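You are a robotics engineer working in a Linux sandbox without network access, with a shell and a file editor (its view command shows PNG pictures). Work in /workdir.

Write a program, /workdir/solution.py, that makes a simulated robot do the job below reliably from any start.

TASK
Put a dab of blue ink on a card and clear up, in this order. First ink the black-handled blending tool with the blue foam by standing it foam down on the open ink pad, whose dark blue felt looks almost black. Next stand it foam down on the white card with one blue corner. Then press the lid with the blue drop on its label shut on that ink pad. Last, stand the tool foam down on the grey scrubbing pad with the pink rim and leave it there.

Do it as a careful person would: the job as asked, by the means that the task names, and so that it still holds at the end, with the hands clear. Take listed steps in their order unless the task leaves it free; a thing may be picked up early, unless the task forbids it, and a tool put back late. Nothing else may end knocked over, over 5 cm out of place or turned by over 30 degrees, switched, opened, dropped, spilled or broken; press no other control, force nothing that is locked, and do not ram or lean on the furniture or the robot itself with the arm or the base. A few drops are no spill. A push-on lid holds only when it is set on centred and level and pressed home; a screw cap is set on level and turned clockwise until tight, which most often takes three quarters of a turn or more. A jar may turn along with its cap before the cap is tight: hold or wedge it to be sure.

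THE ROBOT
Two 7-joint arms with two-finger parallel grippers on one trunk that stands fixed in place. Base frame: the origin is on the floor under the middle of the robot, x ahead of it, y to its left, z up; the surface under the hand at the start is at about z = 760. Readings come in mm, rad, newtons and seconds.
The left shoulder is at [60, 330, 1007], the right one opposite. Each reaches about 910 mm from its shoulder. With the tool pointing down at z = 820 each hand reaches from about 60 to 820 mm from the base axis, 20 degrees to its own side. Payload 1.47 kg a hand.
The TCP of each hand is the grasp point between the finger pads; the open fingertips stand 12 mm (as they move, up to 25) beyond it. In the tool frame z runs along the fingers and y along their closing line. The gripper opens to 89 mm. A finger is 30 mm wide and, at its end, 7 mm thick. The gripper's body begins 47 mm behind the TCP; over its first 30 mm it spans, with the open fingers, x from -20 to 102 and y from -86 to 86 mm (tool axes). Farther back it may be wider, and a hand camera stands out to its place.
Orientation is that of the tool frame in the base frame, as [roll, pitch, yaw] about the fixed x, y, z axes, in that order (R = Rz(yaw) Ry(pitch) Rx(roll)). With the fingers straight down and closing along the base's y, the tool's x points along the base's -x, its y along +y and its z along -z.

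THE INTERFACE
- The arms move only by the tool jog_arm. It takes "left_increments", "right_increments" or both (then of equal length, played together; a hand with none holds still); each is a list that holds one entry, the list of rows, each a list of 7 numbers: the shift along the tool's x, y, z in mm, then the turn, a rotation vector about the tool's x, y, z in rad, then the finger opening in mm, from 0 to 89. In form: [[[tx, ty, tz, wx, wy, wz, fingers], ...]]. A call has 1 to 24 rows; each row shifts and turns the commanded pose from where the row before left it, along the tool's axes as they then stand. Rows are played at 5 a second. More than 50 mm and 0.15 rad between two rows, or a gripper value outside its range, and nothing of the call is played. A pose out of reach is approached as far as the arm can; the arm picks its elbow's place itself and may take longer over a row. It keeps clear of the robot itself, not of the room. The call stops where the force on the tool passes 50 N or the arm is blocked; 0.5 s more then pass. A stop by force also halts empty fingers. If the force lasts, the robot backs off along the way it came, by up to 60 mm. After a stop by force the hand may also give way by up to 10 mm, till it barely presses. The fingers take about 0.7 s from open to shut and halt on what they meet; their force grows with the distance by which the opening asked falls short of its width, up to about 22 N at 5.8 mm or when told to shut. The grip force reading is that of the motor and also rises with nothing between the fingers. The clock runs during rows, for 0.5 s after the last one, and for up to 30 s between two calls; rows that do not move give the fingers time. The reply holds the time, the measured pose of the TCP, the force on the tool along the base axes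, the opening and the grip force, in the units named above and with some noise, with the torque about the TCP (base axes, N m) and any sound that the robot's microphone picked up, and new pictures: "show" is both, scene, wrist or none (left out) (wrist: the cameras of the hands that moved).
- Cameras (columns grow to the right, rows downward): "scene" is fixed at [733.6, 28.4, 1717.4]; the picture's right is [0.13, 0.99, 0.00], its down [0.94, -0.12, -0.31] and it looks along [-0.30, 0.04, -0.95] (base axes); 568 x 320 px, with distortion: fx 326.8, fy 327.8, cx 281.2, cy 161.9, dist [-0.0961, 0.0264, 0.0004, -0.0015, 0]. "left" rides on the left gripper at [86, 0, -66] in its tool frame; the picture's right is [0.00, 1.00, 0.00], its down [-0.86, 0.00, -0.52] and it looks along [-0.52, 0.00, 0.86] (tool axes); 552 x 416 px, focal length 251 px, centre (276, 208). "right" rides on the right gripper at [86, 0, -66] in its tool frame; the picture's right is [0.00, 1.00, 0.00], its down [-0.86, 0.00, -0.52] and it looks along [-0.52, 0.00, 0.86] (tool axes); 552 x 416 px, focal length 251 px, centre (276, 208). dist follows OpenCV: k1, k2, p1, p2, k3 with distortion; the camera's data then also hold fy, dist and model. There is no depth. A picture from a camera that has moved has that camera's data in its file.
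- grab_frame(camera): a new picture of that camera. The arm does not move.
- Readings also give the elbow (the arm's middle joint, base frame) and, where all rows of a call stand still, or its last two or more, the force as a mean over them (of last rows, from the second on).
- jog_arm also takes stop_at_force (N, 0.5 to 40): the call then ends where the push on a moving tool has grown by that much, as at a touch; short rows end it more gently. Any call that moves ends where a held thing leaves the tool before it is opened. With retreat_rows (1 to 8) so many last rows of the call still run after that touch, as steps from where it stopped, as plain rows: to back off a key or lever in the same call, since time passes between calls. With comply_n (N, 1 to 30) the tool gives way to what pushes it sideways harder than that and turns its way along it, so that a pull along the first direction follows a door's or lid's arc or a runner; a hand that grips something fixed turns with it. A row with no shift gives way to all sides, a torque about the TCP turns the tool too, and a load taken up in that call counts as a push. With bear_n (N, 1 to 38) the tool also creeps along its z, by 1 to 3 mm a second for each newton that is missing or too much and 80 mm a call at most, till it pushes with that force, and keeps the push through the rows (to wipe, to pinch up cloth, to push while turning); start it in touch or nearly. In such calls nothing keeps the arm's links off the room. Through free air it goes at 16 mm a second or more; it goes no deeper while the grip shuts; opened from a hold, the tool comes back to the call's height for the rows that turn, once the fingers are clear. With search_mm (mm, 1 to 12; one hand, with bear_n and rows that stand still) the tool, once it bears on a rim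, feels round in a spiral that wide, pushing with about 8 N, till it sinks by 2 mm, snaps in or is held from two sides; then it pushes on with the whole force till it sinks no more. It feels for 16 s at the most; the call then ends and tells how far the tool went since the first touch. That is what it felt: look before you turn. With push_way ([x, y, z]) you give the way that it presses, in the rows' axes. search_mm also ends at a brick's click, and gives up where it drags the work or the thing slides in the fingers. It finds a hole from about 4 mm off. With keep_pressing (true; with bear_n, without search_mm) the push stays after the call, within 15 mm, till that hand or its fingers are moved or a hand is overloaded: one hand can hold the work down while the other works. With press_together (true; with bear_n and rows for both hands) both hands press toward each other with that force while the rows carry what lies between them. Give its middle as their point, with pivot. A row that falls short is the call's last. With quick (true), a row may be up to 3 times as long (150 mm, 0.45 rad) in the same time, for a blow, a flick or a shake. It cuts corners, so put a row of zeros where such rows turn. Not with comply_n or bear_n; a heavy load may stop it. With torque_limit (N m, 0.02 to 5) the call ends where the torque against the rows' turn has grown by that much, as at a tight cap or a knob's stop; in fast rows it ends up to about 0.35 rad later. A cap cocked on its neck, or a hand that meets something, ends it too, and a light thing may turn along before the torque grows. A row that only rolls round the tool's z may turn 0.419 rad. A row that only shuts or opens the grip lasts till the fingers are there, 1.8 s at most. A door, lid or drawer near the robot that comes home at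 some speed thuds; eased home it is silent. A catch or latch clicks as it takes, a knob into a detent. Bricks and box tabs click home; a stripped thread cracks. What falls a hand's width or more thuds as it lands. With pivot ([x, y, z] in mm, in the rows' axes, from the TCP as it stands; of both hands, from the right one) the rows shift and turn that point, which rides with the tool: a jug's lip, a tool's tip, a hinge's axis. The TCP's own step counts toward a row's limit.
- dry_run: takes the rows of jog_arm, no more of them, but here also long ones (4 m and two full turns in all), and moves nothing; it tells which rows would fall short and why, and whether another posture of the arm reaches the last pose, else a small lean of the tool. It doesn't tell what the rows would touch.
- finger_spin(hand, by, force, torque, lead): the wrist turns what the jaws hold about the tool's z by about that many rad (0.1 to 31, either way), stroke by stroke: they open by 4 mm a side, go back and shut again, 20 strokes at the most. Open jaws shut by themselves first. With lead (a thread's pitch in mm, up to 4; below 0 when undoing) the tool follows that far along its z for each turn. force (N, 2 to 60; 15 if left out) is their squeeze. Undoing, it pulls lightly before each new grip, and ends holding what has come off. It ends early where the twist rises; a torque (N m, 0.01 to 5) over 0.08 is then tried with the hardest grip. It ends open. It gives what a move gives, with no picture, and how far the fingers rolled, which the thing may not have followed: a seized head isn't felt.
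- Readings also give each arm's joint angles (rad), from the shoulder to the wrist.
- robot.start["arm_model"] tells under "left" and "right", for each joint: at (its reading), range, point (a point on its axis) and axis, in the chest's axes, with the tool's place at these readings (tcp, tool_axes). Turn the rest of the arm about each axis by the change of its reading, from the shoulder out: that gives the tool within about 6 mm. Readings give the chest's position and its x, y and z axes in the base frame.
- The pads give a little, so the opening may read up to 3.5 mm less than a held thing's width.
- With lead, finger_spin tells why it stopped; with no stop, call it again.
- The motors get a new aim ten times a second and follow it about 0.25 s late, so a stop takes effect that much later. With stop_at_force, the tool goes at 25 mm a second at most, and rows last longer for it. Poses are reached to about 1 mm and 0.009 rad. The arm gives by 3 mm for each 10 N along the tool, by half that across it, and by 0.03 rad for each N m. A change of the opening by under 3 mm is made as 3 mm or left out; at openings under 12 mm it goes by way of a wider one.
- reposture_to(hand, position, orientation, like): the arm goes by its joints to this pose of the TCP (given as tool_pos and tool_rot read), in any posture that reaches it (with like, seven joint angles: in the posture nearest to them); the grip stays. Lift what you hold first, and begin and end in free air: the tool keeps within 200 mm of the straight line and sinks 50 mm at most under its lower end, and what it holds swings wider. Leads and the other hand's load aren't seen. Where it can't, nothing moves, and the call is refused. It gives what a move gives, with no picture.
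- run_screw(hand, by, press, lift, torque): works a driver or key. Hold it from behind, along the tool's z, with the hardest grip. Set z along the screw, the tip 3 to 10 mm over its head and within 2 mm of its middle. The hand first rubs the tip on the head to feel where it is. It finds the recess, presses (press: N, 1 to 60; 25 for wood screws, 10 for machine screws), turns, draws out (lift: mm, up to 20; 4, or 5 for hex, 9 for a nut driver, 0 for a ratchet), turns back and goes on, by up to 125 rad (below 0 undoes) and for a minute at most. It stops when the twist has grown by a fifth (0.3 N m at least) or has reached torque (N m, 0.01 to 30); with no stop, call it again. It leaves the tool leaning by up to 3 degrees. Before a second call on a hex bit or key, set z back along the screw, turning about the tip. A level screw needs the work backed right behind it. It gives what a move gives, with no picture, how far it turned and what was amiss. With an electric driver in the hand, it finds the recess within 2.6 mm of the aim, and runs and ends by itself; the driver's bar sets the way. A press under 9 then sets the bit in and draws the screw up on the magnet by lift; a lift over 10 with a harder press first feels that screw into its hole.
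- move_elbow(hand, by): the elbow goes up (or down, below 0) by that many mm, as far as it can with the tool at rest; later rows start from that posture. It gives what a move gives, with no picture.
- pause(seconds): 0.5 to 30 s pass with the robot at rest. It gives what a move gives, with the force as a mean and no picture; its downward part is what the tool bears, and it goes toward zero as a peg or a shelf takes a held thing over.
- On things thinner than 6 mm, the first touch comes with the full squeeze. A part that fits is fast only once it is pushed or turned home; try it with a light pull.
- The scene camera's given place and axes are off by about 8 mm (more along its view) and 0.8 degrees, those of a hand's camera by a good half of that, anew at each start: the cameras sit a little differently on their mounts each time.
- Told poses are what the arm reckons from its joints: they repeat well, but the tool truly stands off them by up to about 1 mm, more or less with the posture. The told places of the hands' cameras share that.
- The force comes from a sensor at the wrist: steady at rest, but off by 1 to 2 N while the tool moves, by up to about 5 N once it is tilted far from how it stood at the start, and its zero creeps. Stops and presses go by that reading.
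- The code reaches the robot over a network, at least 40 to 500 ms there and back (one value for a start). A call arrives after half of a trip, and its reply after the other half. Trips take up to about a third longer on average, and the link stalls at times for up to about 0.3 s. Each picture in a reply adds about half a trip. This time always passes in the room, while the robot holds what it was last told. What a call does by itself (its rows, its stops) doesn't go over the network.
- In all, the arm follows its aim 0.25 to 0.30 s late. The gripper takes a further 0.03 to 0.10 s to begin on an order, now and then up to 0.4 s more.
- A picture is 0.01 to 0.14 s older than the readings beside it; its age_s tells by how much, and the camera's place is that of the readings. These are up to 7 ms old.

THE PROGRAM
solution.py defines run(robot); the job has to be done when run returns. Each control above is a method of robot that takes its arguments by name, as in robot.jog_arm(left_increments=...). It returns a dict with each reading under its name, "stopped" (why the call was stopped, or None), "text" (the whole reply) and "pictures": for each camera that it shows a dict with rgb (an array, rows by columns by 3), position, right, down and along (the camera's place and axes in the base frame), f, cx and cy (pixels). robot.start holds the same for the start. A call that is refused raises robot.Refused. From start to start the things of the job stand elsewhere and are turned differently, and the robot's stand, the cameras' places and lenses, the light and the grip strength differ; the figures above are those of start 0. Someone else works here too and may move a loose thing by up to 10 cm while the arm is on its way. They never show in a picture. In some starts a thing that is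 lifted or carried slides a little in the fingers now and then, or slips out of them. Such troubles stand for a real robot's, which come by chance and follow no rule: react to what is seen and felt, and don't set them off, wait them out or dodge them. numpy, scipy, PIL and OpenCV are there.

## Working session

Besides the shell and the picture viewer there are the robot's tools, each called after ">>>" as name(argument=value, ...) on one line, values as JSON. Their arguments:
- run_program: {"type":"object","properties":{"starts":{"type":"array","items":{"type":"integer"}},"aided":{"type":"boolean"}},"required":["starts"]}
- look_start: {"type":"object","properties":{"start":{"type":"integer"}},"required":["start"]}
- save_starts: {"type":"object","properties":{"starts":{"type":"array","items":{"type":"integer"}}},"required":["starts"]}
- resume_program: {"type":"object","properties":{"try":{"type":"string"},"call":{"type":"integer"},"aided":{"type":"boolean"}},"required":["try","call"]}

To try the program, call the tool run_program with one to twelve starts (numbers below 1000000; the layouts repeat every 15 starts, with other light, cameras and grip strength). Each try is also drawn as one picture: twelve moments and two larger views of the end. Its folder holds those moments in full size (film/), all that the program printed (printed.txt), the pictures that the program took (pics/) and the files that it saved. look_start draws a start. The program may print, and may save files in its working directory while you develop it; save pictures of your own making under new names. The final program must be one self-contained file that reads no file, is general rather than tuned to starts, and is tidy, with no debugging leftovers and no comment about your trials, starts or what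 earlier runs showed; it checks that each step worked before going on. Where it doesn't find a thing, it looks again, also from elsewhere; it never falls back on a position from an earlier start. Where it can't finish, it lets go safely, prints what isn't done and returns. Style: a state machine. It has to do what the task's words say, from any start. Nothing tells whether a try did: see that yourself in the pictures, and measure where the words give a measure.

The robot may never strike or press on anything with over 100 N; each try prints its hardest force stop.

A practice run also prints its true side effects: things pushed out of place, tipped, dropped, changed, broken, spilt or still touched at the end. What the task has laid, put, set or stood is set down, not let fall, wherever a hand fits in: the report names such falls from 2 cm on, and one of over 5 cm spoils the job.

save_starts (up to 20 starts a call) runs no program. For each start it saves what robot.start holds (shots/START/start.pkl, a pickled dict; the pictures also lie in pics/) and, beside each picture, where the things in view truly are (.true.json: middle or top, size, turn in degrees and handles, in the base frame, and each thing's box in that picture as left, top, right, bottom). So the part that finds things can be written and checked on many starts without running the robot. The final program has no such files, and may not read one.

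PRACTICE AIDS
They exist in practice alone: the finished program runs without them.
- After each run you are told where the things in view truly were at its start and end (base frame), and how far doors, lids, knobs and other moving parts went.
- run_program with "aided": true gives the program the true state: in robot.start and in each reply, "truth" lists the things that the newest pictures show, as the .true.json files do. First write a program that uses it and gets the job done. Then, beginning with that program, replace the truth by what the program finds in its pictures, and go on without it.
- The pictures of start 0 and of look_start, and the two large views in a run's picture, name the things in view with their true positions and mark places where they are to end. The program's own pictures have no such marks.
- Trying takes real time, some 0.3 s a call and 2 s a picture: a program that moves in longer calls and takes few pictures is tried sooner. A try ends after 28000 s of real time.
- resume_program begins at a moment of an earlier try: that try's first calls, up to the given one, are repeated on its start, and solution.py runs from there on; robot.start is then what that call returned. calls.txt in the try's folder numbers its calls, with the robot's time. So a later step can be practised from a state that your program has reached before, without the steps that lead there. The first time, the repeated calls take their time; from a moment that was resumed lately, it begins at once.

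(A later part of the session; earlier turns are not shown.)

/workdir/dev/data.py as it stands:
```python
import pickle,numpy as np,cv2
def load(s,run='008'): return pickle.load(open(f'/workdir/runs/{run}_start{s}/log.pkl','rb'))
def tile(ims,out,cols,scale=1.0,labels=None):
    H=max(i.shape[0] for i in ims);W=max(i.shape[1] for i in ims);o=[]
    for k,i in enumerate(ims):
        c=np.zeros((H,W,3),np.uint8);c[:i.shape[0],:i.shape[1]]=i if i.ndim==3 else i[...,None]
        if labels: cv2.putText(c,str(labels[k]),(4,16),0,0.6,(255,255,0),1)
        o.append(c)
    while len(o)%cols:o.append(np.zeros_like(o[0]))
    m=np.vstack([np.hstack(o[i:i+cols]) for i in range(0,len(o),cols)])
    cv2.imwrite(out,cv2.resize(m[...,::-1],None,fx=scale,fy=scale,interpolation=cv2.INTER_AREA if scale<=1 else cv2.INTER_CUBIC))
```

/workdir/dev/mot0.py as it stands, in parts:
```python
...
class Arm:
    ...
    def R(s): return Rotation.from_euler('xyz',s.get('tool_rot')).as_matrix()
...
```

View /workdir/dev/a.png

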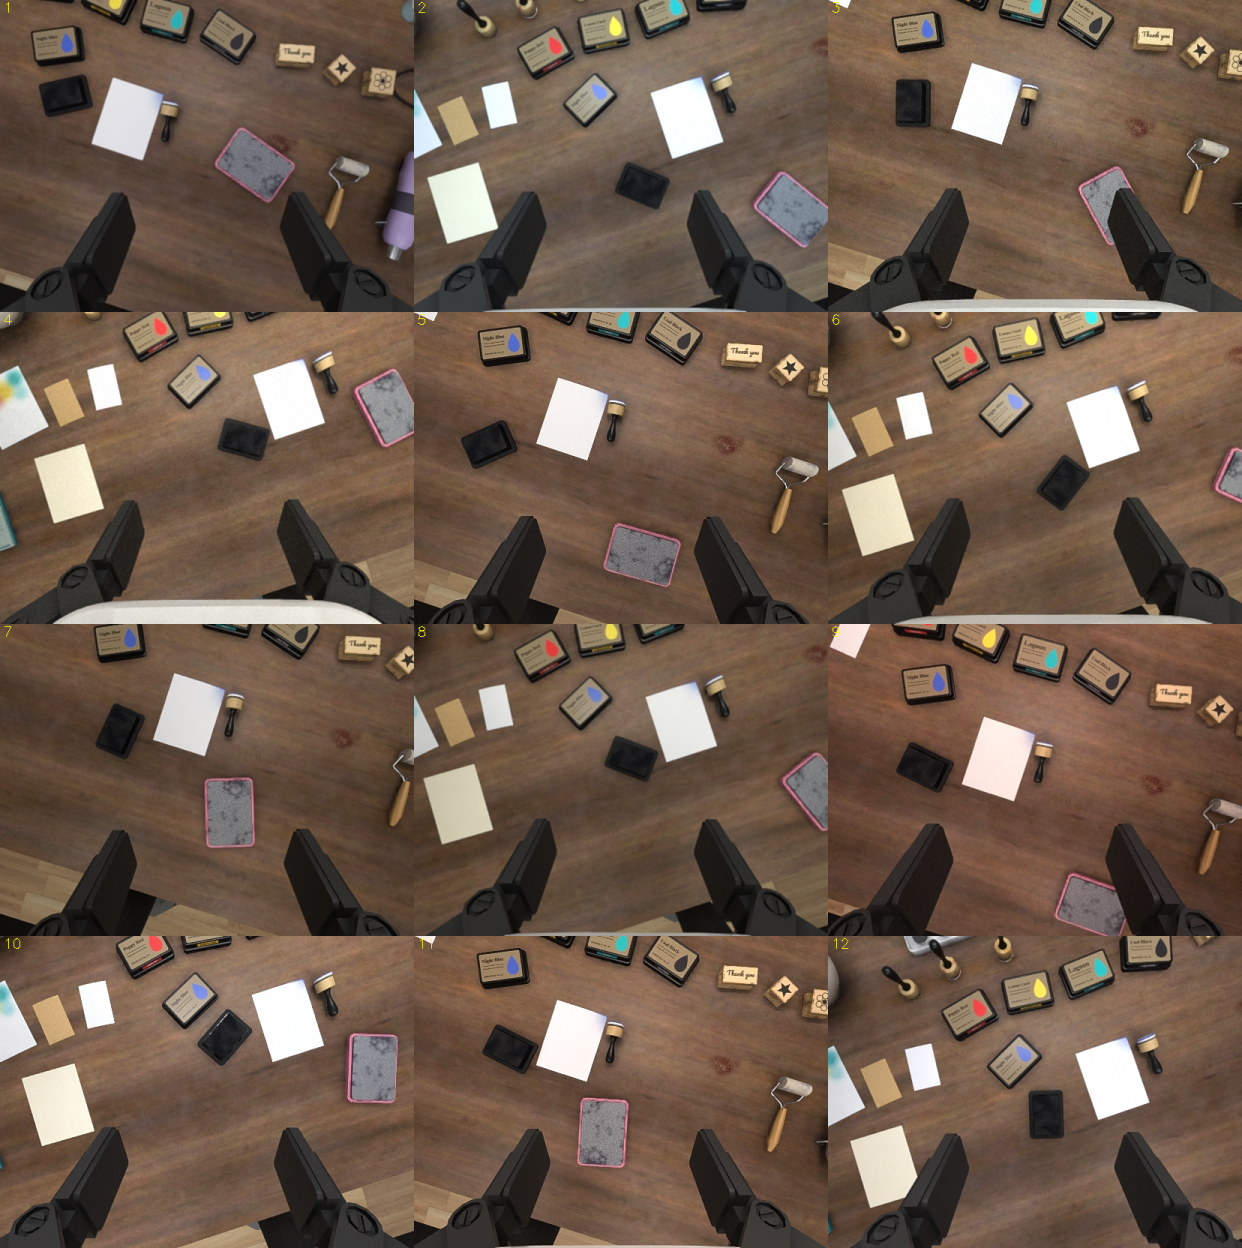

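```bash
cd /workdir/dev; cat > vis1.py <<'E'
import itertools
import cv2, numpy as np
from scipy.optimize import least_squares
from scipy.spatial.transform import Rotation

def turn(w): return Rotation.from_rotvec(w).as_matrix()
def fingertip(opening): return float(np.interp(opening,[0,14,40,69,89],[24.5,25.2,24.2,18.8,12]))

class View:
    def __init__(s,pic,p,R,opening,mount=np.zeros(6)):
        s.rgb=np.asarray(pic['rgb']); s.f=pic['f']; s.c=np.array([pic['cx'],pic['cy']])-0.5
        s.told=np.array(pic['position'],float),np.array([pic['right'],pic['down'],pic['along']],float).T
        s.p,s.R,s.opening=p,R,opening
        s.remount(mount)
    def remount(s,m):
        s.eye=s.told[0]+s.told[1]@m[:3]; s.axes=s.told[1]@turn(m[3:])
    def project(s,X):
        q=(np.asarray(X)-s.eye)@s.axes
        return s.c+s.f*q[...,:2]/np.maximum(q[...,2:],1e-3)
    def onto(s,px,z):
        px=np.asarray(px,float); d=np.concatenate([(px-s.c)/s.f,np.ones(px.shape[:-1]+(1,))],-1)@s.axes.T
        return s.eye+d*((z-s.eye[2])/np.minimum(d[...,2:],-1e-3))
    def free(s,margin=3):
        m=np.full(s.rgb.shape[:2],255,np.uint8); g=s.opening/2; t=fingertip(s.opening)
        levels=[(16,g,g+7,t),(16,g,g+8,t-14),(16,g,g+14,t-22),(16,g,g+16,t-40),(22,g-3,g+28,t-44),(22,g/2,g*0.6+50,-52),(22,g/2,g*0.6+50,-70)]
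        for side in (-1,1):
            rings=[np.array([[x,side*y,z] for x in (-w,w) for y in (a,b)]) for w,a,b,z in levels]
            for a,b in zip(rings,rings[1:]):
                px=s.project(s.p+np.vstack([a,b])@s.R.T)
                cv2.fillConvexPoly(m,cv2.convexHull(px.round().astype(np.int32)),0)
        body=np.array([[x,y,z] for x in (-20,22) for y in (-50,50) for z in (-52,-70)])
        cv2.fillConvexPoly(m,cv2.convexHull(s.project(s.p+body@s.R.T).round().astype(np.int32)),0)
        return cv2.erode(m,np.ones((2*margin+1,)*2,np.uint8))>0

def calibrate(views,spot,z0,log=False):
    half=260; g=np.arange(-half,half,dtype=float)
    gx,gy=np.meshgrid(spot[0]+g,spot[1]+g); x=np.r_[np.zeros(6),z0]
    for reach in (18,5):
        plans=[]
        for v in views:
            v.remount(x[:6])
            px=v.project(np.dstack([gx,gy,np.full_like(gx,x[6])])).astype(np.float32)
            grey=np.log(v.rgb.astype(np.float32).mean(2)+10)
            a=cv2.remap(grey,px,None,cv2.INTER_LINEAR,borderMode=cv2.BORDER_REPLICATE)
            ok=cv2.remap(v.free(25 if reach>10 else 6).astype(np.uint8),px,None,cv2.INTER_NEAREST)
            a=cv2.GaussianBlur(a,(0,0),1.6)-cv2.GaussianBlur(a,(0,0),6)
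            plans.append((a,cv2.erode(ok,np.ones((47,47),np.uint8),borderValue=0)>0,px))
        pairs=[]; r=20
        for (i,(a,oka,pa)),(j,(b,okb,pb)) in itertools.combinations(enumerate(plans),2):
            A,B,W=[],[],[]
            for row,col in itertools.product(range(r+reach,2*half-r-reach-1,20),repeat=2):
                if not(oka[row,col] and okb[row,col]): continue
                m=cv2.matchTemplate(b[row-r-reach:row+r+reach+1,col-r-reach:col+r+reach+1],a[row-r:row+r+1,col-r:col+r+1],cv2.TM_CCOEFF_NORMED)
                _,top,_,(u,w)=cv2.minMaxLoc(m)
                if top<0.6 or not(0<u<2*reach and 0<w<2*reach): continue
                gr=np.gradient(m[w-1:w+2,u-1:u+2]); n=m[w-1:w+2,u-1:u+2]
                xy=(n[2,2]+n[0,0]-n[0,2]-n[2,0])/4
                H=-np.array([[n[1,0]+n[1,2]-2*top,xy],[xy,n[0,1]+n[2,1]-2*top]])
                if np.linalg.eigvalsh(H)[0]<=1e-3: continue
                d=np.linalg.solve(H,[gr[1][1,1],gr[0][1,1]])
                if np.abs(d).max()>1.5: continue
                A.append(pa[row,col]); B.append(views[j].project([gx[row,col]+u-reach+d[0],gy[row,col]+w-reach+d[1],x[6]]))
                W.append(np.linalg.cholesky(H/max(1-top,0.08)))
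            if A: pairs.append((i,j,np.array(A),np.array(B),np.array(W)))
        def misfit(x):
            for v in views: v.remount(x[:6])
            out=[np.einsum('nk,nkl->nl',(views[i].onto(A,x[6])-views[j].onto(B,x[6]))[:,:2],W).ravel()/0.4 for i,j,A,B,W in pairs]
            return np.concatenate(out+[(x-np.r_[np.zeros(6),z0])/np.array([20,20,20,.05,.05,.05,5])])
        sc=[1,1,1,.005,.005,.005,1]
        x=least_squares(misfit,x,loss='soft_l1',x_scale=sc).x
        x=least_squares(misfit,x,loss='cauchy',x_scale=sc).x
        res=misfit(x)
        if log: print('    n',len(res)//2,'med',np.median(np.abs(res)).round(2),end='')
    return x
E
cat > t_cal.py <<'E'
from data import *; from vis1 import *; import time
M={}; ims=[]
for s in range(1,13):
    L=load(s)
    for h,S in (('right',(620,-150)),('left',(660,130))):
        V=[View(l['pic'],l['p'],l['R'],l['opening']) for l in L if l['name']=='cal' and l['hand']==h]
        t=time.time(); x=calibrate(V,S,760,True); M[s,h]=x
        print(' ',s,h,x[:3].round(1),np.degrees(x[3:6]).round(2),x[6].round(1),round(time.time()-t,1))
        v=V[1]; im=v.rgb.copy(); m=v.free(0); e=m^cv2.erode(m.astype(np.uint8),np.ones((3,3))).astype(bool); im[e]=(0,255,0)
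        if s in (1,2,4,9): ims.append(im[220:])
pickle.dump(M,open('mounts.pkl','wb')); tile(ims,'a.png',2,1.2)
E
python3 t_cal.py
```

```text
    n 855 med 0.64    n 1019 med 0.53  1 right [-1.5  1.8  0.6] [-0.07  0.29 -0.16] 760.6 2.6
    n 777 med 1.3    n 867 med 0.53  1 left [-0.9  0.8 -7.5] [ 0.37  0.24 -0.42] 760.2 2.3
    n 818 med 0.6    n 1085 med 0.57  2 right [ 3.2 -4.3  7.5] [-0.29 -0.01 -0.02] 761.0 2.2
    n 802 med 1.01    n 1018 med 0.79  2 left [ 6.1  0.9 -0.8] [-0.43 -0.61  1.46] 758.2 2.1
    n 812 med 0.44    n 1075 med 0.43  3 right [-2.6  3.  -2.2] [-0.1   0.01 -0.27] 760.5 1.9
    n 867 med 1.3    n 1161 med 0.88  3 left [  0.9  -2.8 -21. ] [ 0.31  0.22 -0.85] 759.4 1.9
    n 772 med 0.54    n 948 med 0.4  4 right [-4.   3.   6.3] [ 0.09 -0.13  0.09] 759.8 1.6
    n 800 med 0.57    n 1035 med 0.42  4 left [-2.6  1.5 -8.6] [-0.39  0.06  0.52] 759.9 1.8
    n 834 med 0.53    n 1163 med 0.48  5 right [ 1.  -3.7  1.2] [ 0.02 -0.06  0.39] 760.0 2.0
    n 826 med 0.49    n 1083 med 0.42  5 left [-0.3 -1.5  3.3] [ 0.39  1.11 -0.1 ] 760.2 2.0
    n 807 med 0.51    n 1161 med 0.42  6 right [ 0.  -5.6 -2.6] [ 0.24 -0.04  0.15] 760.7 1.7
    n 824 med 0.63    n 994 med 0.43  6 left [-4.5  4.1 -0.9] [-0.27 -0.04  0.25] 758.9 2.3
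    n 753 med 0.57    n 1045 med 0.4  7 right [-1.6 -5.5  2.8] [-0.09 -0.09  0.51] 760.9 1.6
    n 782 med 0.68    n 983 med 0.46  7 left [-0.5  0.7 -0.8] [ 0.04  0.21 -0.28] 759.7 1.5
    n 793 med 0.61    n 962 med 0.5  8 right [ 1.   5.  -6.4] [-0.18  0.04 -0.01] 761.2 1.7
    n 865 med 0.62    n 1149 med 0.47  8 left [-2.8 -0.6 -5.6] [ 0.18 -0.05 -0.54] 759.1 1.7
    n 778 med 0.51    n 980 med 0.36  9 right [ 2.1 -1.1  7.3] [-0.16  0.39 -0.01] 759.9 1.8
    n 830 med 0.97    n 944 med 0.57  9 left [-3.3  1.8  4.3] [ 0.32  0.09 -0.74] 758.6 1.8
    n 809 med 0.79    n 983 med 0.5  10 right [ 4.3 -0.3 -0.6] [ 0.24 -0.04  0.12] 759.9 1.9
    n 844 med 0.54    n 1087 med 0.42  10 left [2.1 1.1 1.9] [-0.55  0.48 -0.21] 759.7 1.8
    n 849 med 0.69    n 1049 med 0.59  11 right [ 1.   0.7 -4. ] [ 0.07 -0.    0.18] 760.2 1.8
    n 831 med 0.64    n 1007 med 0.47  11 left [ 3.3 -1.7 11.1] [-0.13  0.11  0.2 ] 760.3 1.7
    n 791 med 0.39    n 969 med 0.34  12 right [1.4 4.2 2.7] [-0.05  0.11  0.36] 760.6 1.7
    n 789 med 1.13    n 906 med 0.53  12 left [-3.6 -0.1  1.3] [0.27 0.02 0.57] 760.5 1.7
```

View /workdir/dev/a.png

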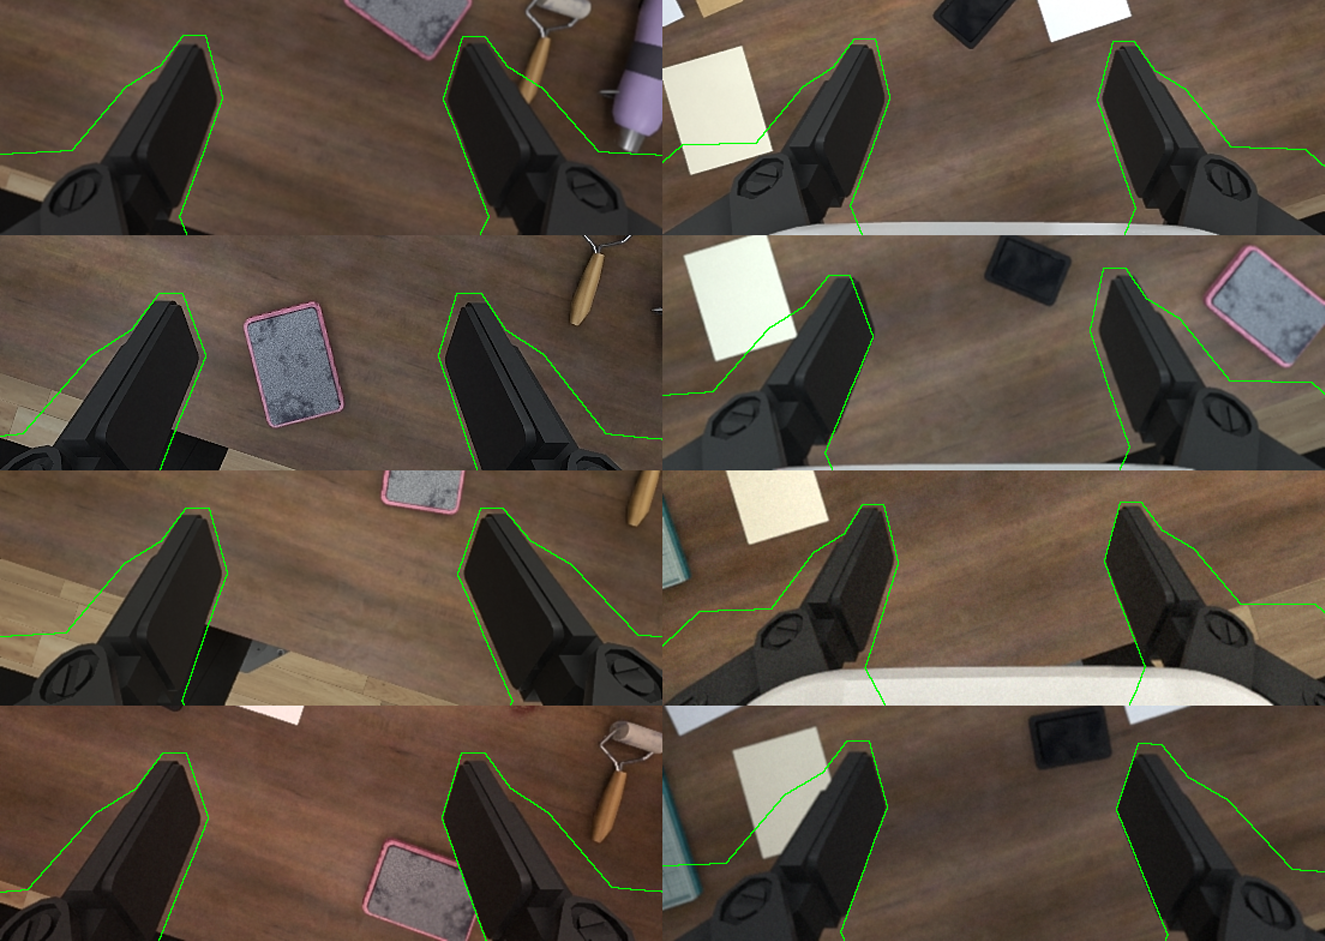

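```bash
cd /workdir/dev; sed -i 's/for reach in (18,5):/for reach in (20,14,8,4,4):/; s/v.free(25 if reach>10 else 6)/v.free(25 if reach>15 else 8)/; s/print(.    n.,len(res)\/\/2,.med.,np.median(np.abs(res)).round(2),end=..)/print(np.median(np.abs(res)).round(2),end=" ")/' vis1.py; python3 t_cal.py
```

```text
0.66 0.64 0.61 0.48 0.48   1 right [-1.5  1.8  0.6] [-0.07  0.28 -0.14] 760.6 5.0
1.18 0.93 0.69 0.5 0.5   1 left [-0.9  0.8 -7.4] [ 0.37  0.24 -0.41] 760.1 4.4
0.57 0.67 0.65 0.53 0.53   2 right [ 3.2 -4.3  7.5] [-0.28 -0.01 -0.01] 761.0 4.8
1.0 0.9 0.9 0.74 0.72   2 left [ 6.1  0.9 -0.8] [-0.42 -0.61  1.43] 758.1 5.1
0.44 0.43 0.44 0.41 0.4   3 right [-2.6  3.  -2.2] [-0.1   0.01 -0.28] 760.5 4.2
1.21 1.05 1.0 0.82 0.8   3 left [  0.9  -2.7 -21.1] [ 0.32  0.21 -0.88] 759.4 5.2
0.51 0.51 0.48 0.37 0.37   4 right [-4.   3.   6.2] [ 0.09 -0.14  0.1 ] 759.7 4.3
0.58 0.49 0.45 0.39 0.39   4 left [-2.6  1.5 -8.5] [-0.38  0.06  0.51] 759.9 5.0
0.51 0.52 0.51 0.46 0.46   5 right [ 1.  -3.7  1.1] [ 0.03 -0.06  0.39] 760.0 4.3
0.47 0.48 0.47 0.39 0.39   5 left [-0.3 -1.5  3.2] [ 0.39  1.11 -0.09] 760.2 4.0
0.5 0.46 0.46 0.41 0.41   6 right [ 0.  -5.6 -2.5] [ 0.24 -0.04  0.13] 760.6 5.3
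0.61 0.56 0.52 0.41 0.41   6 left [-4.5  4.1 -0.9] [-0.27 -0.04  0.24] 758.9 4.1
0.57 0.56 0.48 0.36 0.36   7 right [-1.6 -5.4  2.8] [-0.09 -0.09  0.52] 760.9 4.4
0.67 0.57 0.53 0.44 0.43   7 left [-0.5  0.8 -0.8] [ 0.05  0.2  -0.29] 759.7 4.0
0.57 0.57 0.54 0.47 0.47   8 right [ 1.   5.  -6.3] [-0.18  0.04 -0.03] 761.2 5.0
0.62 0.59 0.56 0.45 0.45   8 left [-2.8 -0.6 -5.6] [ 0.18 -0.06 -0.53] 759.1 4.4
0.48 0.47 0.41 0.36 0.36   9 right [ 2.1 -1.1  7.2] [-0.16  0.39 -0.02] 759.9 4.4
0.88 0.85 0.7 0.52 0.52   9 left [-3.2  1.8  4.5] [ 0.33  0.07 -0.68] 758.5 4.7
1.27 0.71 0.62 0.46 0.46   10 right [ 4.3 -0.3 -0.6] [ 0.24 -0.04  0.13] 759.9 4.2
0.52 0.49 0.46 0.41 0.41   10 left [2.1 1.1 1.9] [-0.55  0.49 -0.22] 759.7 3.9
0.66 0.73 0.68 0.54 0.54   11 right [ 1.   0.7 -4. ] [ 0.07 -0.    0.18] 760.1 4.7
0.62 0.59 0.57 0.44 0.44   11 left [ 3.3 -1.7 11.2] [-0.13  0.11  0.21] 760.3 4.3
0.4 0.38 0.37 0.34 0.33   12 right [1.5 4.2 2.7] [-0.04  0.09  0.37] 760.6 4.5
1.15 0.83 0.65 0.44 0.44   12 left [-3.6 -0.   1.2] [0.28 0.02 0.55] 760.4 4.1
```

View /workdir/dev/a.png

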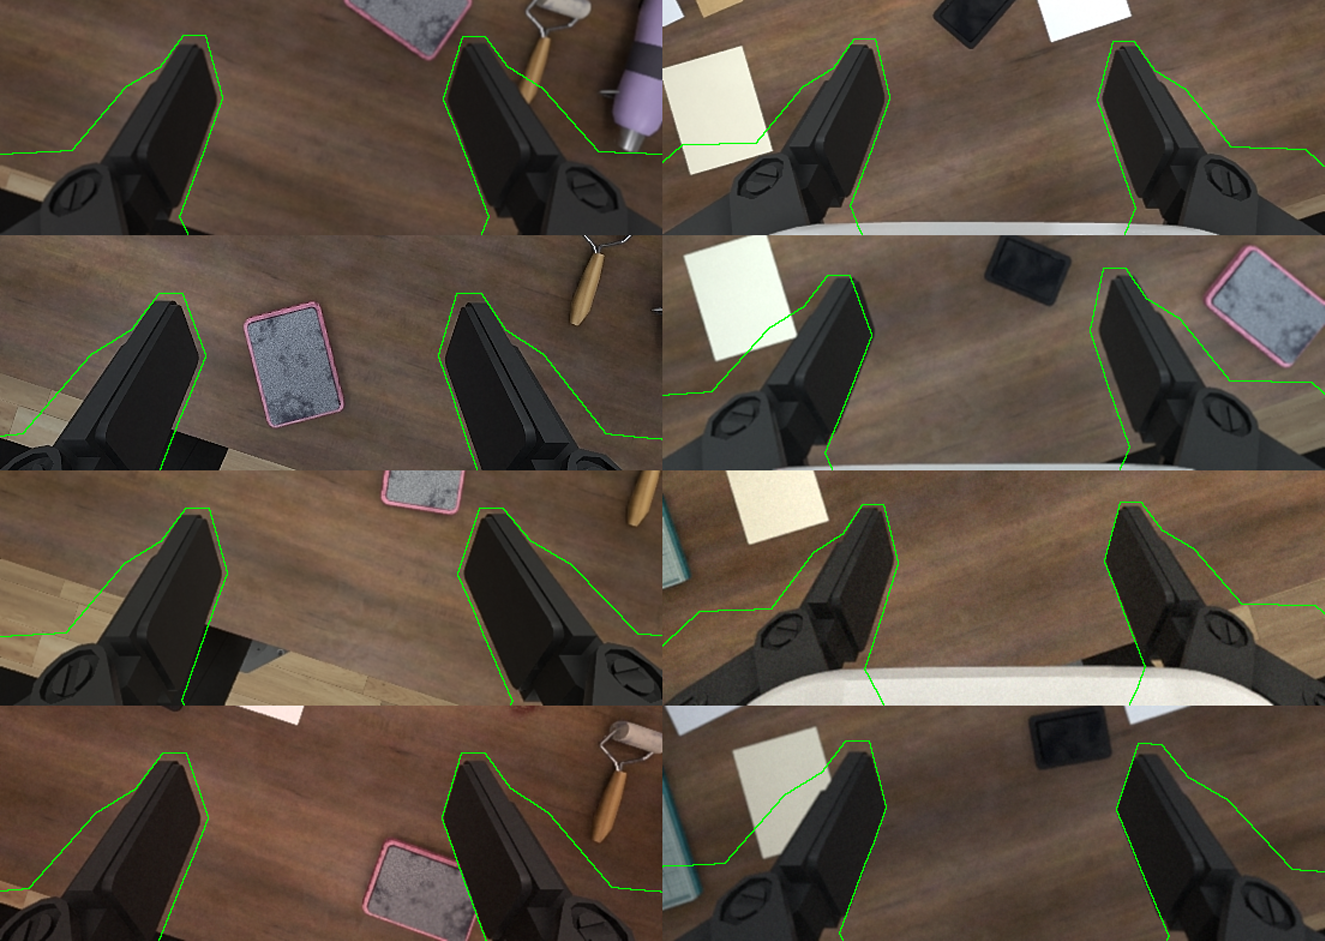

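```bash
cd /workdir; ls; ls dev runs; cat dev/mot0.py; cat dev/vis1.py; cat dev/data.py; nproc; free -g
```

```text
dev
pics
runs
shots
solution.py
start0
dev:
a.png
b.png
data.py
lib0.py
m0.png
m1.png
mont.py
mont2.py
mot0.py
mounts.pkl
sheet.py
t_cal.py
vis1.py
w0.png
w1.png
zoom.py

runs:
002_start0
003_start0
004_start0
005_start0
006_start0
007_start0
008_start1
008_start10
008_start11
008_start12
008_start2
008_start3
008_start4
008_start5
008_start6
008_start7
008_start8
008_start9
import numpy as np, pickle
from scipy.spatial.transform import Rotation
UP=np.array([0,0,1.]); FLIP=np.diag([1.,-1,-1]); D=np.radians
LENS=np.array([86.,0,-66]); LENS_TILT=np.radians(31.2)
def wrap(a): return (a+np.pi)%(2*np.pi)-np.pi
def attitude(yaw,lean,roll=0.): return Rotation.from_euler('ZYX',[yaw,-lean,roll]).as_matrix()@FLIP
def angles(R):
    y,p,r=Rotation.from_matrix(R@FLIP).as_euler('ZYX'); return np.array([y,-p,r])
class Arm:
    def __init__(s,robot,name,shared):
        s.robot=robot; s.name=name; s.sh=shared; s.side=1 if name=='left' else -1; s.grip=89.
        s.shoulder=np.array([60,330*s.side,1007.])
    def get(s,k): return s.sh['last'][s.name+'_'+k]
    @property
    def p(s): return np.array(s.get('tool_pos'),float)
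    @property
    def R(s): return Rotation.from_euler('xyz',s.get('tool_rot')).as_matrix()
    def az(s,p): return np.arctan2(p[1]-s.shoulder[1],p[0]-s.shoulder[0])
    def move(s,p,R,grip=None,step=45,**kw):
        p=np.array(p,float); p0,R0=s.p,s.R; a0,a1=angles(R0),angles(R)
        if grip is not None: s.grip=grip
        g=s.az(p0)+s.side*s.get('joint angles')[6]; a0[0]=g+wrap(a0[0]-g); a1[0]=s.az(p)+wrap(a1[0]-s.az(p))
        n=max(1,int(np.ceil(max(np.linalg.norm(p-p0)/step,np.abs(a1-a0).sum()/0.14))))
        rows=[]; pc,Rc=p0,R0
        for t in np.arange(1,n+1)/n:
            pn=p0+t*(p-p0); Rn=attitude(*(a0+t*(a1-a0)))
            rows.append([float(v) for v in (*Rc.T@(pn-pc),*Rotation.from_matrix(Rc.T@Rn).as_rotvec(),s.grip)]); pc,Rc=pn,Rn
        for i in range(0,n,24):
            s.sh['last']=r=s.robot.jog_arm(**{s.name+'_increments':[rows[i:i+24]]},**kw)
            if r['stopped']: break
        e=np.linalg.norm(s.p-p)
        if e>3 and not r['stopped']: print('SHORT',s.name,p,e,[l for l in r['text'].split('\n') if 'reach' in l])
        return r
    def view(s,target,dist,yaw,lean,grip=None):
        R=attitude(yaw,lean); along=R@np.array([-np.sin(LENS_TILT),0,np.cos(LENS_TILT)])
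        return s.move(np.array(target)-dist*along-R@LENS,R,grip)
    def park(s):
        p=np.array([400,600*s.side,1000.]); s.move(p,attitude(s.az(p),0),89)
import itertools
import cv2, numpy as np
from scipy.optimize import least_squares
from scipy.spatial.transform import Rotation

def turn(w): return Rotation.from_rotvec(w).as_matrix()
def fingertip(opening): return float(np.interp(opening,[0,14,40,69,89],[24.5,25.2,24.2,18.8,12]))

class View:
    def __init__(s,pic,p,R,opening,mount=np.zeros(6)):
        s.rgb=np.asarray(pic['rgb']); s.f=pic['f']; s.c=np.array([pic['cx'],pic['cy']])-0.5
        s.told=np.array(pic['position'],float),np.array([pic['right'],pic['down'],pic['along']],float).T
        s.p,s.R,s.opening=p,R,opening
        s.remount(mount)
    def remount(s,m):
        s.eye=s.told[0]+s.told[1]@m[:3]; s.axes=s.told[1]@turn(m[3:])
    def project(s,X):
        q=(np.asarray(X)-s.eye)@s.axes
        return s.c+s.f*q[...,:2]/np.maximum(q[...,2:],1e-3)
    def onto(s,px,z):
        px=np.asarray(px,float); d=np.concatenate([(px-s.c)/s.f,np.ones(px.shape[:-1]+(1,))],-1)@s.axes.T
        return s.eye+d*((z-s.eye[2])/np.minimum(d[...,2:],-1e-3))
    def free(s,margin=3):
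        m=np.full(s.rgb.shape[:2],255,np.uint8); g=s.opening/2; t=fingertip(s.opening)
        levels=[(16,g,g+7,t),(16,g,g+8,t-14),(16,g,g+14,t-22),(16,g,g+16,t-40),(22,g-3,g+28,t-44),(22,g/2,g*0.6+50,-52),(22,g/2,g*0.6+50,-70)]
        for side in (-1,1):
            rings=[np.array([[x,side*y,z] for x in (-w,w) for y in (a,b)]) for w,a,b,z in levels]
            for a,b in zip(rings,rings[1:]):
                px=s.project(s.p+np.vstack([a,b])@s.R.T)
                cv2.fillConvexPoly(m,cv2.convexHull(px.round().astype(np.int32)),0)
        body=np.array([[x,y,z] for x in (-20,22) for y in (-50,50) for z in (-52,-70)])
        cv2.fillConvexPoly(m,cv2.convexHull(s.project(s.p+body@s.R.T).round().astype(np.int32)),0)
        return cv2.erode(m,np.ones((2*margin+1,)*2,np.uint8))>0

def calibrate(views,spot,z0,log=False):
    half=260; g=np.arange(-half,half,dtype=float)
    gx,gy=np.meshgrid(spot[0]+g,spot[1]+g); x=np.r_[np.zeros(6),z0]
    for reach in (20,14,8,4,4):
        plans=[]
        for v in views:
            v.remount(x[:6])
            px=v.project(np.dstack([gx,gy,np.full_like(gx,x[6])])).astype(np.float32)
            grey=np.log(v.rgb.astype(np.float32).mean(2)+10)
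            a=cv2.remap(grey,px,None,cv2.INTER_LINEAR,borderMode=cv2.BORDER_REPLICATE)
            ok=cv2.remap(v.free(25 if reach>15 else 8).astype(np.uint8),px,None,cv2.INTER_NEAREST)
            a=cv2.GaussianBlur(a,(0,0),1.6)-cv2.GaussianBlur(a,(0,0),6)
            plans.append((a,cv2.erode(ok,np.ones((47,47),np.uint8),borderValue=0)>0,px))
        pairs=[]; r=20
        for (i,(a,oka,pa)),(j,(b,okb,pb)) in itertools.combinations(enumerate(plans),2):
            A,B,W=[],[],[]
            for row,col in itertools.product(range(r+reach,2*half-r-reach-1,20),repeat=2):
                if not(oka[row,col] and okb[row,col]): continue
                m=cv2.matchTemplate(b[row-r-reach:row+r+reach+1,col-r-reach:col+r+reach+1],a[row-r:row+r+1,col-r:col+r+1],cv2.TM_CCOEFF_NORMED)
                _,top,_,(u,w)=cv2.minMaxLoc(m)
                if top<0.6 or not(0<u<2*reach and 0<w<2*reach): continue
                gr=np.gradient(m[w-1:w+2,u-1:u+2]); n=m[w-1:w+2,u-1:u+2]
                xy=(n[2,2]+n[0,0]-n[0,2]-n[2,0])/4
                H=-np.array([[n[1,0]+n[1,2]-2*top,xy],[xy,n[0,1]+n[2,1]-2*top]])
                if np.linalg.eigvalsh(H)[0]<=1e-3: continue
                d=np.linalg.solve(H,[gr[1][1,1],gr[0][1,1]])
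                if np.abs(d).max()>1.5: continue
                A.append(pa[row,col]); B.append(views[j].project([gx[row,col]+u-reach+d[0],gy[row,col]+w-reach+d[1],x[6]]))
                W.append(np.linalg.cholesky(H/max(1-top,0.08)))
            if A: pairs.append((i,j,np.array(A),np.array(B),np.array(W)))
        def misfit(x):
            for v in views: v.remount(x[:6])
            out=[np.einsum('nk,nkl->nl',(views[i].onto(A,x[6])-views[j].onto(B,x[6]))[:,:2],W).ravel()/0.4 for i,j,A,B,W in pairs]
            return np.concatenate(out+[(x-np.r_[np.zeros(6),z0])/np.array([20,20,20,.05,.05,.05,5])])
        sc=[1,1,1,.005,.005,.005,1]
        x=least_squares(misfit,x,loss='soft_l1',x_scale=sc).x
        x=least_squares(misfit,x,loss='cauchy',x_scale=sc).x
        res=misfit(x)
        if log: print(np.median(np.abs(res)).round(2),end=" ")
    return x
import pickle,numpy as np,cv2
def load(s,run='008'): return pickle.load(open(f'/workdir/runs/{run}_start{s}/log.pkl','rb'))
def tile(ims,out,cols,scale=1.0,labels=None):
    H=max(i.shape[0] for i in ims);W=max(i.shape[1] for i in ims);o=[]
    for k,i in enumerate(ims):
        c=np.zeros((H,W,3),np.uint8);c[:i.shape[0],:i.shape[1]]=i if i.ndim==3 else i[...,None]
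        if labels: cv2.putText(c,str(labels[k]),(4,16),0,0.6,(255,255,0),1)
        o.append(c)
    while len(o)%cols:o.append(np.zeros_like(o[0]))
    m=np.vstack([np.hstack(o[i:i+cols]) for i in range(0,len(o),cols)])
    cv2.imwrite(out,cv2.resize(m[...,::-1],None,fx=scale,fy=scale,interpolation=cv2.INTER_AREA if scale<=1 else cv2.INTER_CUBIC))
2
               total        used        free      shared  buff/cache   available
Mem:               3           0           3           0           0           3
Swap:              0           0           0
```

```bash
cd /workdir; cat dev/t_cal.py; cat dev/sheet.py; cat dev/zoom.py; tail -n 70 solution.py; cat shots/0/pics/*scene*.true.json | head -c 5000
```

```text
from data import *; from vis1 import *; import time
M={}; ims=[]
for s in range(1,13):
    L=load(s)
    for h,S in (('right',(620,-150)),('left',(660,130))):
        V=[View(l['pic'],l['p'],l['R'],l['opening']) for l in L if l['name']=='cal' and l['hand']==h]
        t=time.time(); x=calibrate(V,S,760,True); M[s,h]=x
        print(' ',s,h,x[:3].round(1),np.degrees(x[3:6]).round(2),x[6].round(1),round(time.time()-t,1))
        v=V[1]; im=v.rgb.copy(); m=v.free(0); e=m^cv2.erode(m.astype(np.uint8),np.ones((3,3))).astype(bool); im[e]=(0,255,0)
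        if s in (1,2,4,9): ims.append(im[220:])
pickle.dump(M,open('mounts.pkl','wb')); tile(ims,'a.png',2,1.2)
import cv2,numpy as np,sys,glob
def sheet(files,out,cols=2,scale=1.0):
    ims=[]
    for f in files:
        im=cv2.imread(f); c=np.zeros((416,568,3),np.uint8)
        if im.shape[0]>416 or im.shape[1]>568:
            k=min(416/im.shape[0],568/im.shape[1]); im=cv2.resize(im,None,fx=k,fy=k,interpolation=cv2.INTER_AREA)
        c[:im.shape[0],:im.shape[1]]=im
        cv2.putText(c,f.split('/')[-1][:-4],(4,14),0,0.5,(0,255,255),1); ims.append(c)
    while len(ims)%cols: ims.append(np.zeros_like(ims[0]))
    m=np.vstack([np.hstack(ims[i:i+cols]) for i in range(0,len(ims),cols)])
    cv2.imwrite(out,cv2.resize(m,None,fx=scale,fy=scale,interpolation=cv2.INTER_AREA if scale<1 else cv2.INTER_CUBIC))
if __name__=='__main__':
    sheet(sys.argv[4:],sys.argv[1],int(sys.argv[2]),float(sys.argv[3]))
import cv2,numpy as np,sys
def crop(f,x0,y0,x1,y1,k=4,gamma=1.0):
    im=cv2.imread(f)[y0:y1,x0:x1]
    im=(255*(im/255.)**gamma).astype(np.uint8)
    return cv2.resize(im,None,fx=k,fy=k,interpolation=cv2.INTER_CUBIC)
def pack(ims,out,cols=2):
    H=max(i.shape[0] for i in ims);W=max(i.shape[1] for i in ims)
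    o=[]
    for i in ims:
        c=np.zeros((H,W,3),np.uint8);c[:i.shape[0],:i.shape[1]]=i;o.append(c)
    while len(o)%cols:o.append(np.zeros_like(o[0]))
    cv2.imwrite(out,np.vstack([np.hstack(o[i:i+cols]) for i in range(0,len(o),cols)]))
import numpy as np, pickle
from scipy.spatial.transform import Rotation
UP=np.array([0,0,1.]); FLIP=np.diag([1.,-1,-1]); D=np.radians
LENS=np.array([86.,0,-66]); LENS_TILT=np.radians(31.2)
def wrap(a): return (a+np.pi)%(2*np.pi)-np.pi
def attitude(yaw,lean,roll=0.): return Rotation.from_euler('ZYX',[yaw,-lean,roll]).as_matrix()@FLIP
def angles(R):
    y,p,r=Rotation.from_matrix(R@FLIP).as_euler('ZYX'); return np.array([y,-p,r])
class Arm:
    def __init__(s,robot,name,shared):
        s.robot=robot; s.name=name; s.sh=shared; s.side=1 if name=='left' else -1; s.grip=89.
        s.shoulder=np.array([60,330*s.side,1007.])
    def get(s,k): return s.sh['last'][s.name+'_'+k]
    @property
    def p(s): return np.array(s.get('tool_pos'),float)
    @property
    def R(s): return Rotation.from_euler('xyz',s.get('tool_rot')).as_matrix()
    def az(s,p): return np.arctan2(p[1]-s.shoulder[1],p[0]-s.shoulder[0])
    def move(s,p,R,grip=None,step=45,**kw):
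        p=np.array(p,float); p0,R0=s.p,s.R; a0,a1=angles(R0),angles(R)
        if grip is not None: s.grip=grip
        g=s.az(p0)+s.side*s.get('joint angles')[6]; a0[0]=g+wrap(a0[0]-g); a1[0]=s.az(p)+wrap(a1[0]-s.az(p))
        n=max(1,int(np.ceil(max(np.linalg.norm(p-p0)/step,np.abs(a1-a0).sum()/0.14))))
        rows=[]; pc,Rc=p0,R0
        for t in np.arange(1,n+1)/n:
            pn=p0+t*(p-p0); Rn=attitude(*(a0+t*(a1-a0)))
            rows.append([float(v) for v in (*Rc.T@(pn-pc),*Rotation.from_matrix(Rc.T@Rn).as_rotvec(),s.grip)]); pc,Rc=pn,Rn
        for i in range(0,n,24):
            s.sh['last']=r=s.robot.jog_arm(**{s.name+'_increments':[rows[i:i+24]]},**kw)
            if r['stopped']: break
        e=np.linalg.norm(s.p-p)
        if e>3 and not r['stopped']: print('SHORT',s.name,p,e,[l for l in r['text'].split('\n') if 'reach' in l])
        return r
    def view(s,target,dist,yaw,lean,grip=None):
        R=attitude(yaw,lean); along=R@np.array([-np.sin(LENS_TILT),0,np.cos(LENS_TILT)])
        return s.move(np.array(target)-dist*along-R@LENS,R,grip)
    def park(s):
        p=np.array([400,600*s.side,1000.]); s.move(p,attitude(s.az(p),0),89)
def run(robot):
    sh={'last':robot.start}; L,Rr=Arm(robot,'left',sh),Arm(robot,'right',sh); log=[]; T={}
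    def upd(r):
        for t in r.get('truth',[]): T[t['name']]=t
    upd(robot.start)
    def snap(a,name):
        r=robot.grab_frame(camera=a.name); upd(r)
        log.append(dict(name=name,hand=a.name,p=a.p,R=a.R,opening=a.get('opening'),pic=r['pictures'][a.name],truth=dict(T),time=sh['last']['time']))
    def over(a,n,dist,yaw=None,lean=31):
        if n not in T: return
        c=np.array(T[n]['centre']); a.view(c,dist,a.az(c) if yaw is None else yaw,D(lean)); snap(a,n)
    L.park()
    for a,S in ((Rr,(620,-150,760)),(L,(660,130,760))):
        z=a.az(S)
        for dist,dy,lean in ((260,75*-a.side,10),(380,0,31),(260,75*a.side,10),(230,0,45)):
            a.view(S,dist,z+D(dy),D(lean)); snap(a,'cal')
        if a is Rr:
            over(a,'stamp scrubbing pad',230,lean=20)
            over(a,'blending tool for blue ink',200,D(6),35)
            over(a,'white card with a blue corner',230)
            over(a,'blue ink pad',200,lean=35)
        else:
            over(a,'blue ink pad lid',190,D(-64),45)
            y=D(T['blue ink pad']['yaw']); z=a.az(T['blue ink pad']['centre']); y=z+wrap(2*(y-z))/2
            over(a,'blue ink pad',170,y,31)
        a.move(a.p+[0,0,60],a.R); a.park()
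    pickle.dump(log,open('log.pkl','wb'))
{"time_s": 0.0, "things": [{"name": "blending tool for blue ink", "centre": [703.0, -56.0, 773.0], "size": [31.0, 31.0, 72.0], "yaw": -84.0, "tilt": 99, "foot_top_z": [750.0, 795.0], "box": [244, 242, 258, 268]}, {"name": "blue ink pad", "centre": [615.0, 142.0, 768.0], "size": [96.0, 69.0, 16.0], "yaw": 81.0, "tilt": 0, "foot_top_z": [760.0, 775.0], "box": [298, 202, 331, 227]}, {"name": "white card with a blue corner", "centre": [689.0, 27.0, 761.0], "corners": [[759.0, -28.0, 760.0], [759.0, 80.0, 760.0], [620.0, 81.0, 760.0], [619.0, -27.0, 760.0]], "top_z": 761.0, "own_corners": [[620.0, 81.0, 760.0], [619.0, -27.0, 760.0], [759.0, -28.0, 760.0], [759.0, 80.0, 760.0]], "lies_open": 1.0, "box": [257, 219, 301, 273]}, {"name": "stamp scrubbing pad", "centre": [413.0, -134.0, 767.0], "size": [135.0, 95.0, 14.0], "yaw": 8.0, "tilt": 0, "foot_top_z": [760.0, 774.0], "box": [196, 138, 235, 185]}, {"name": "blue foam pad", "centre": [742.0, -51.0, 779.0], "size": [32.0, 32.0, 6.0], "yaw": -84.0, "tilt": 81, "foot_top_z": [760.0, 797.0], "box": [247, 265, 258, 271]}, {"name": "ink roller", "centre": [667.0, -420.0, 767.0], "size": [62.0, 137.0, 18.0], "yaw": -90.0, "tilt": 2, "foot_top_z": [755.0, 778.0], "box": [111, 233, 134, 281]}, {"name": "blue ink pad lid", "centre": [784.0, 201.0, 767.0], "size": [96.0, 69.0, 14.0], "yaw": -64.0, "tilt": 0, "foot_top_z": [760.0, 774.0], "box": [325, 252, 365, 292]}]}
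```

```bash
cd /workdir/dev; cat > v0.py <<'E'
from data import *
L=load(1)
for l in L: print(l['name'],l['hand'],l['p'].round(0),l['opening'])
tile([l['pic']['rgb'] for l in L],'a.png',4,0.8,[l['name'][:14]+l['hand'][0] for l in L])
E
python v0.py
```

```text
cal right [ 619. -129.  922.] 88.9
cal right [ 583. -162. 1040.] 88.9
cal right [ 631. -169.  923.] 88.9
cal right [ 554. -171.  875.] 88.9
stamp scrubbing pad right [ 618. -246.  902.] 88.9
blending tool for blue ink right [607. -61. 869.] 88.9
white card with a blue corner right [606.   6. 890.] 88.9
blue ink pad right [610. 130. 864.] 88.9
cal left [659. 109. 920.] 88.9
cal left [ 624.  143. 1039.] 88.9
cal left [673. 147. 923.] 88.9
cal left [593. 151. 876.] 88.9
blue ink pad lid left [708. 255. 845.] 88.9
blue ink pad left [626. 193. 836.] 88.9
```

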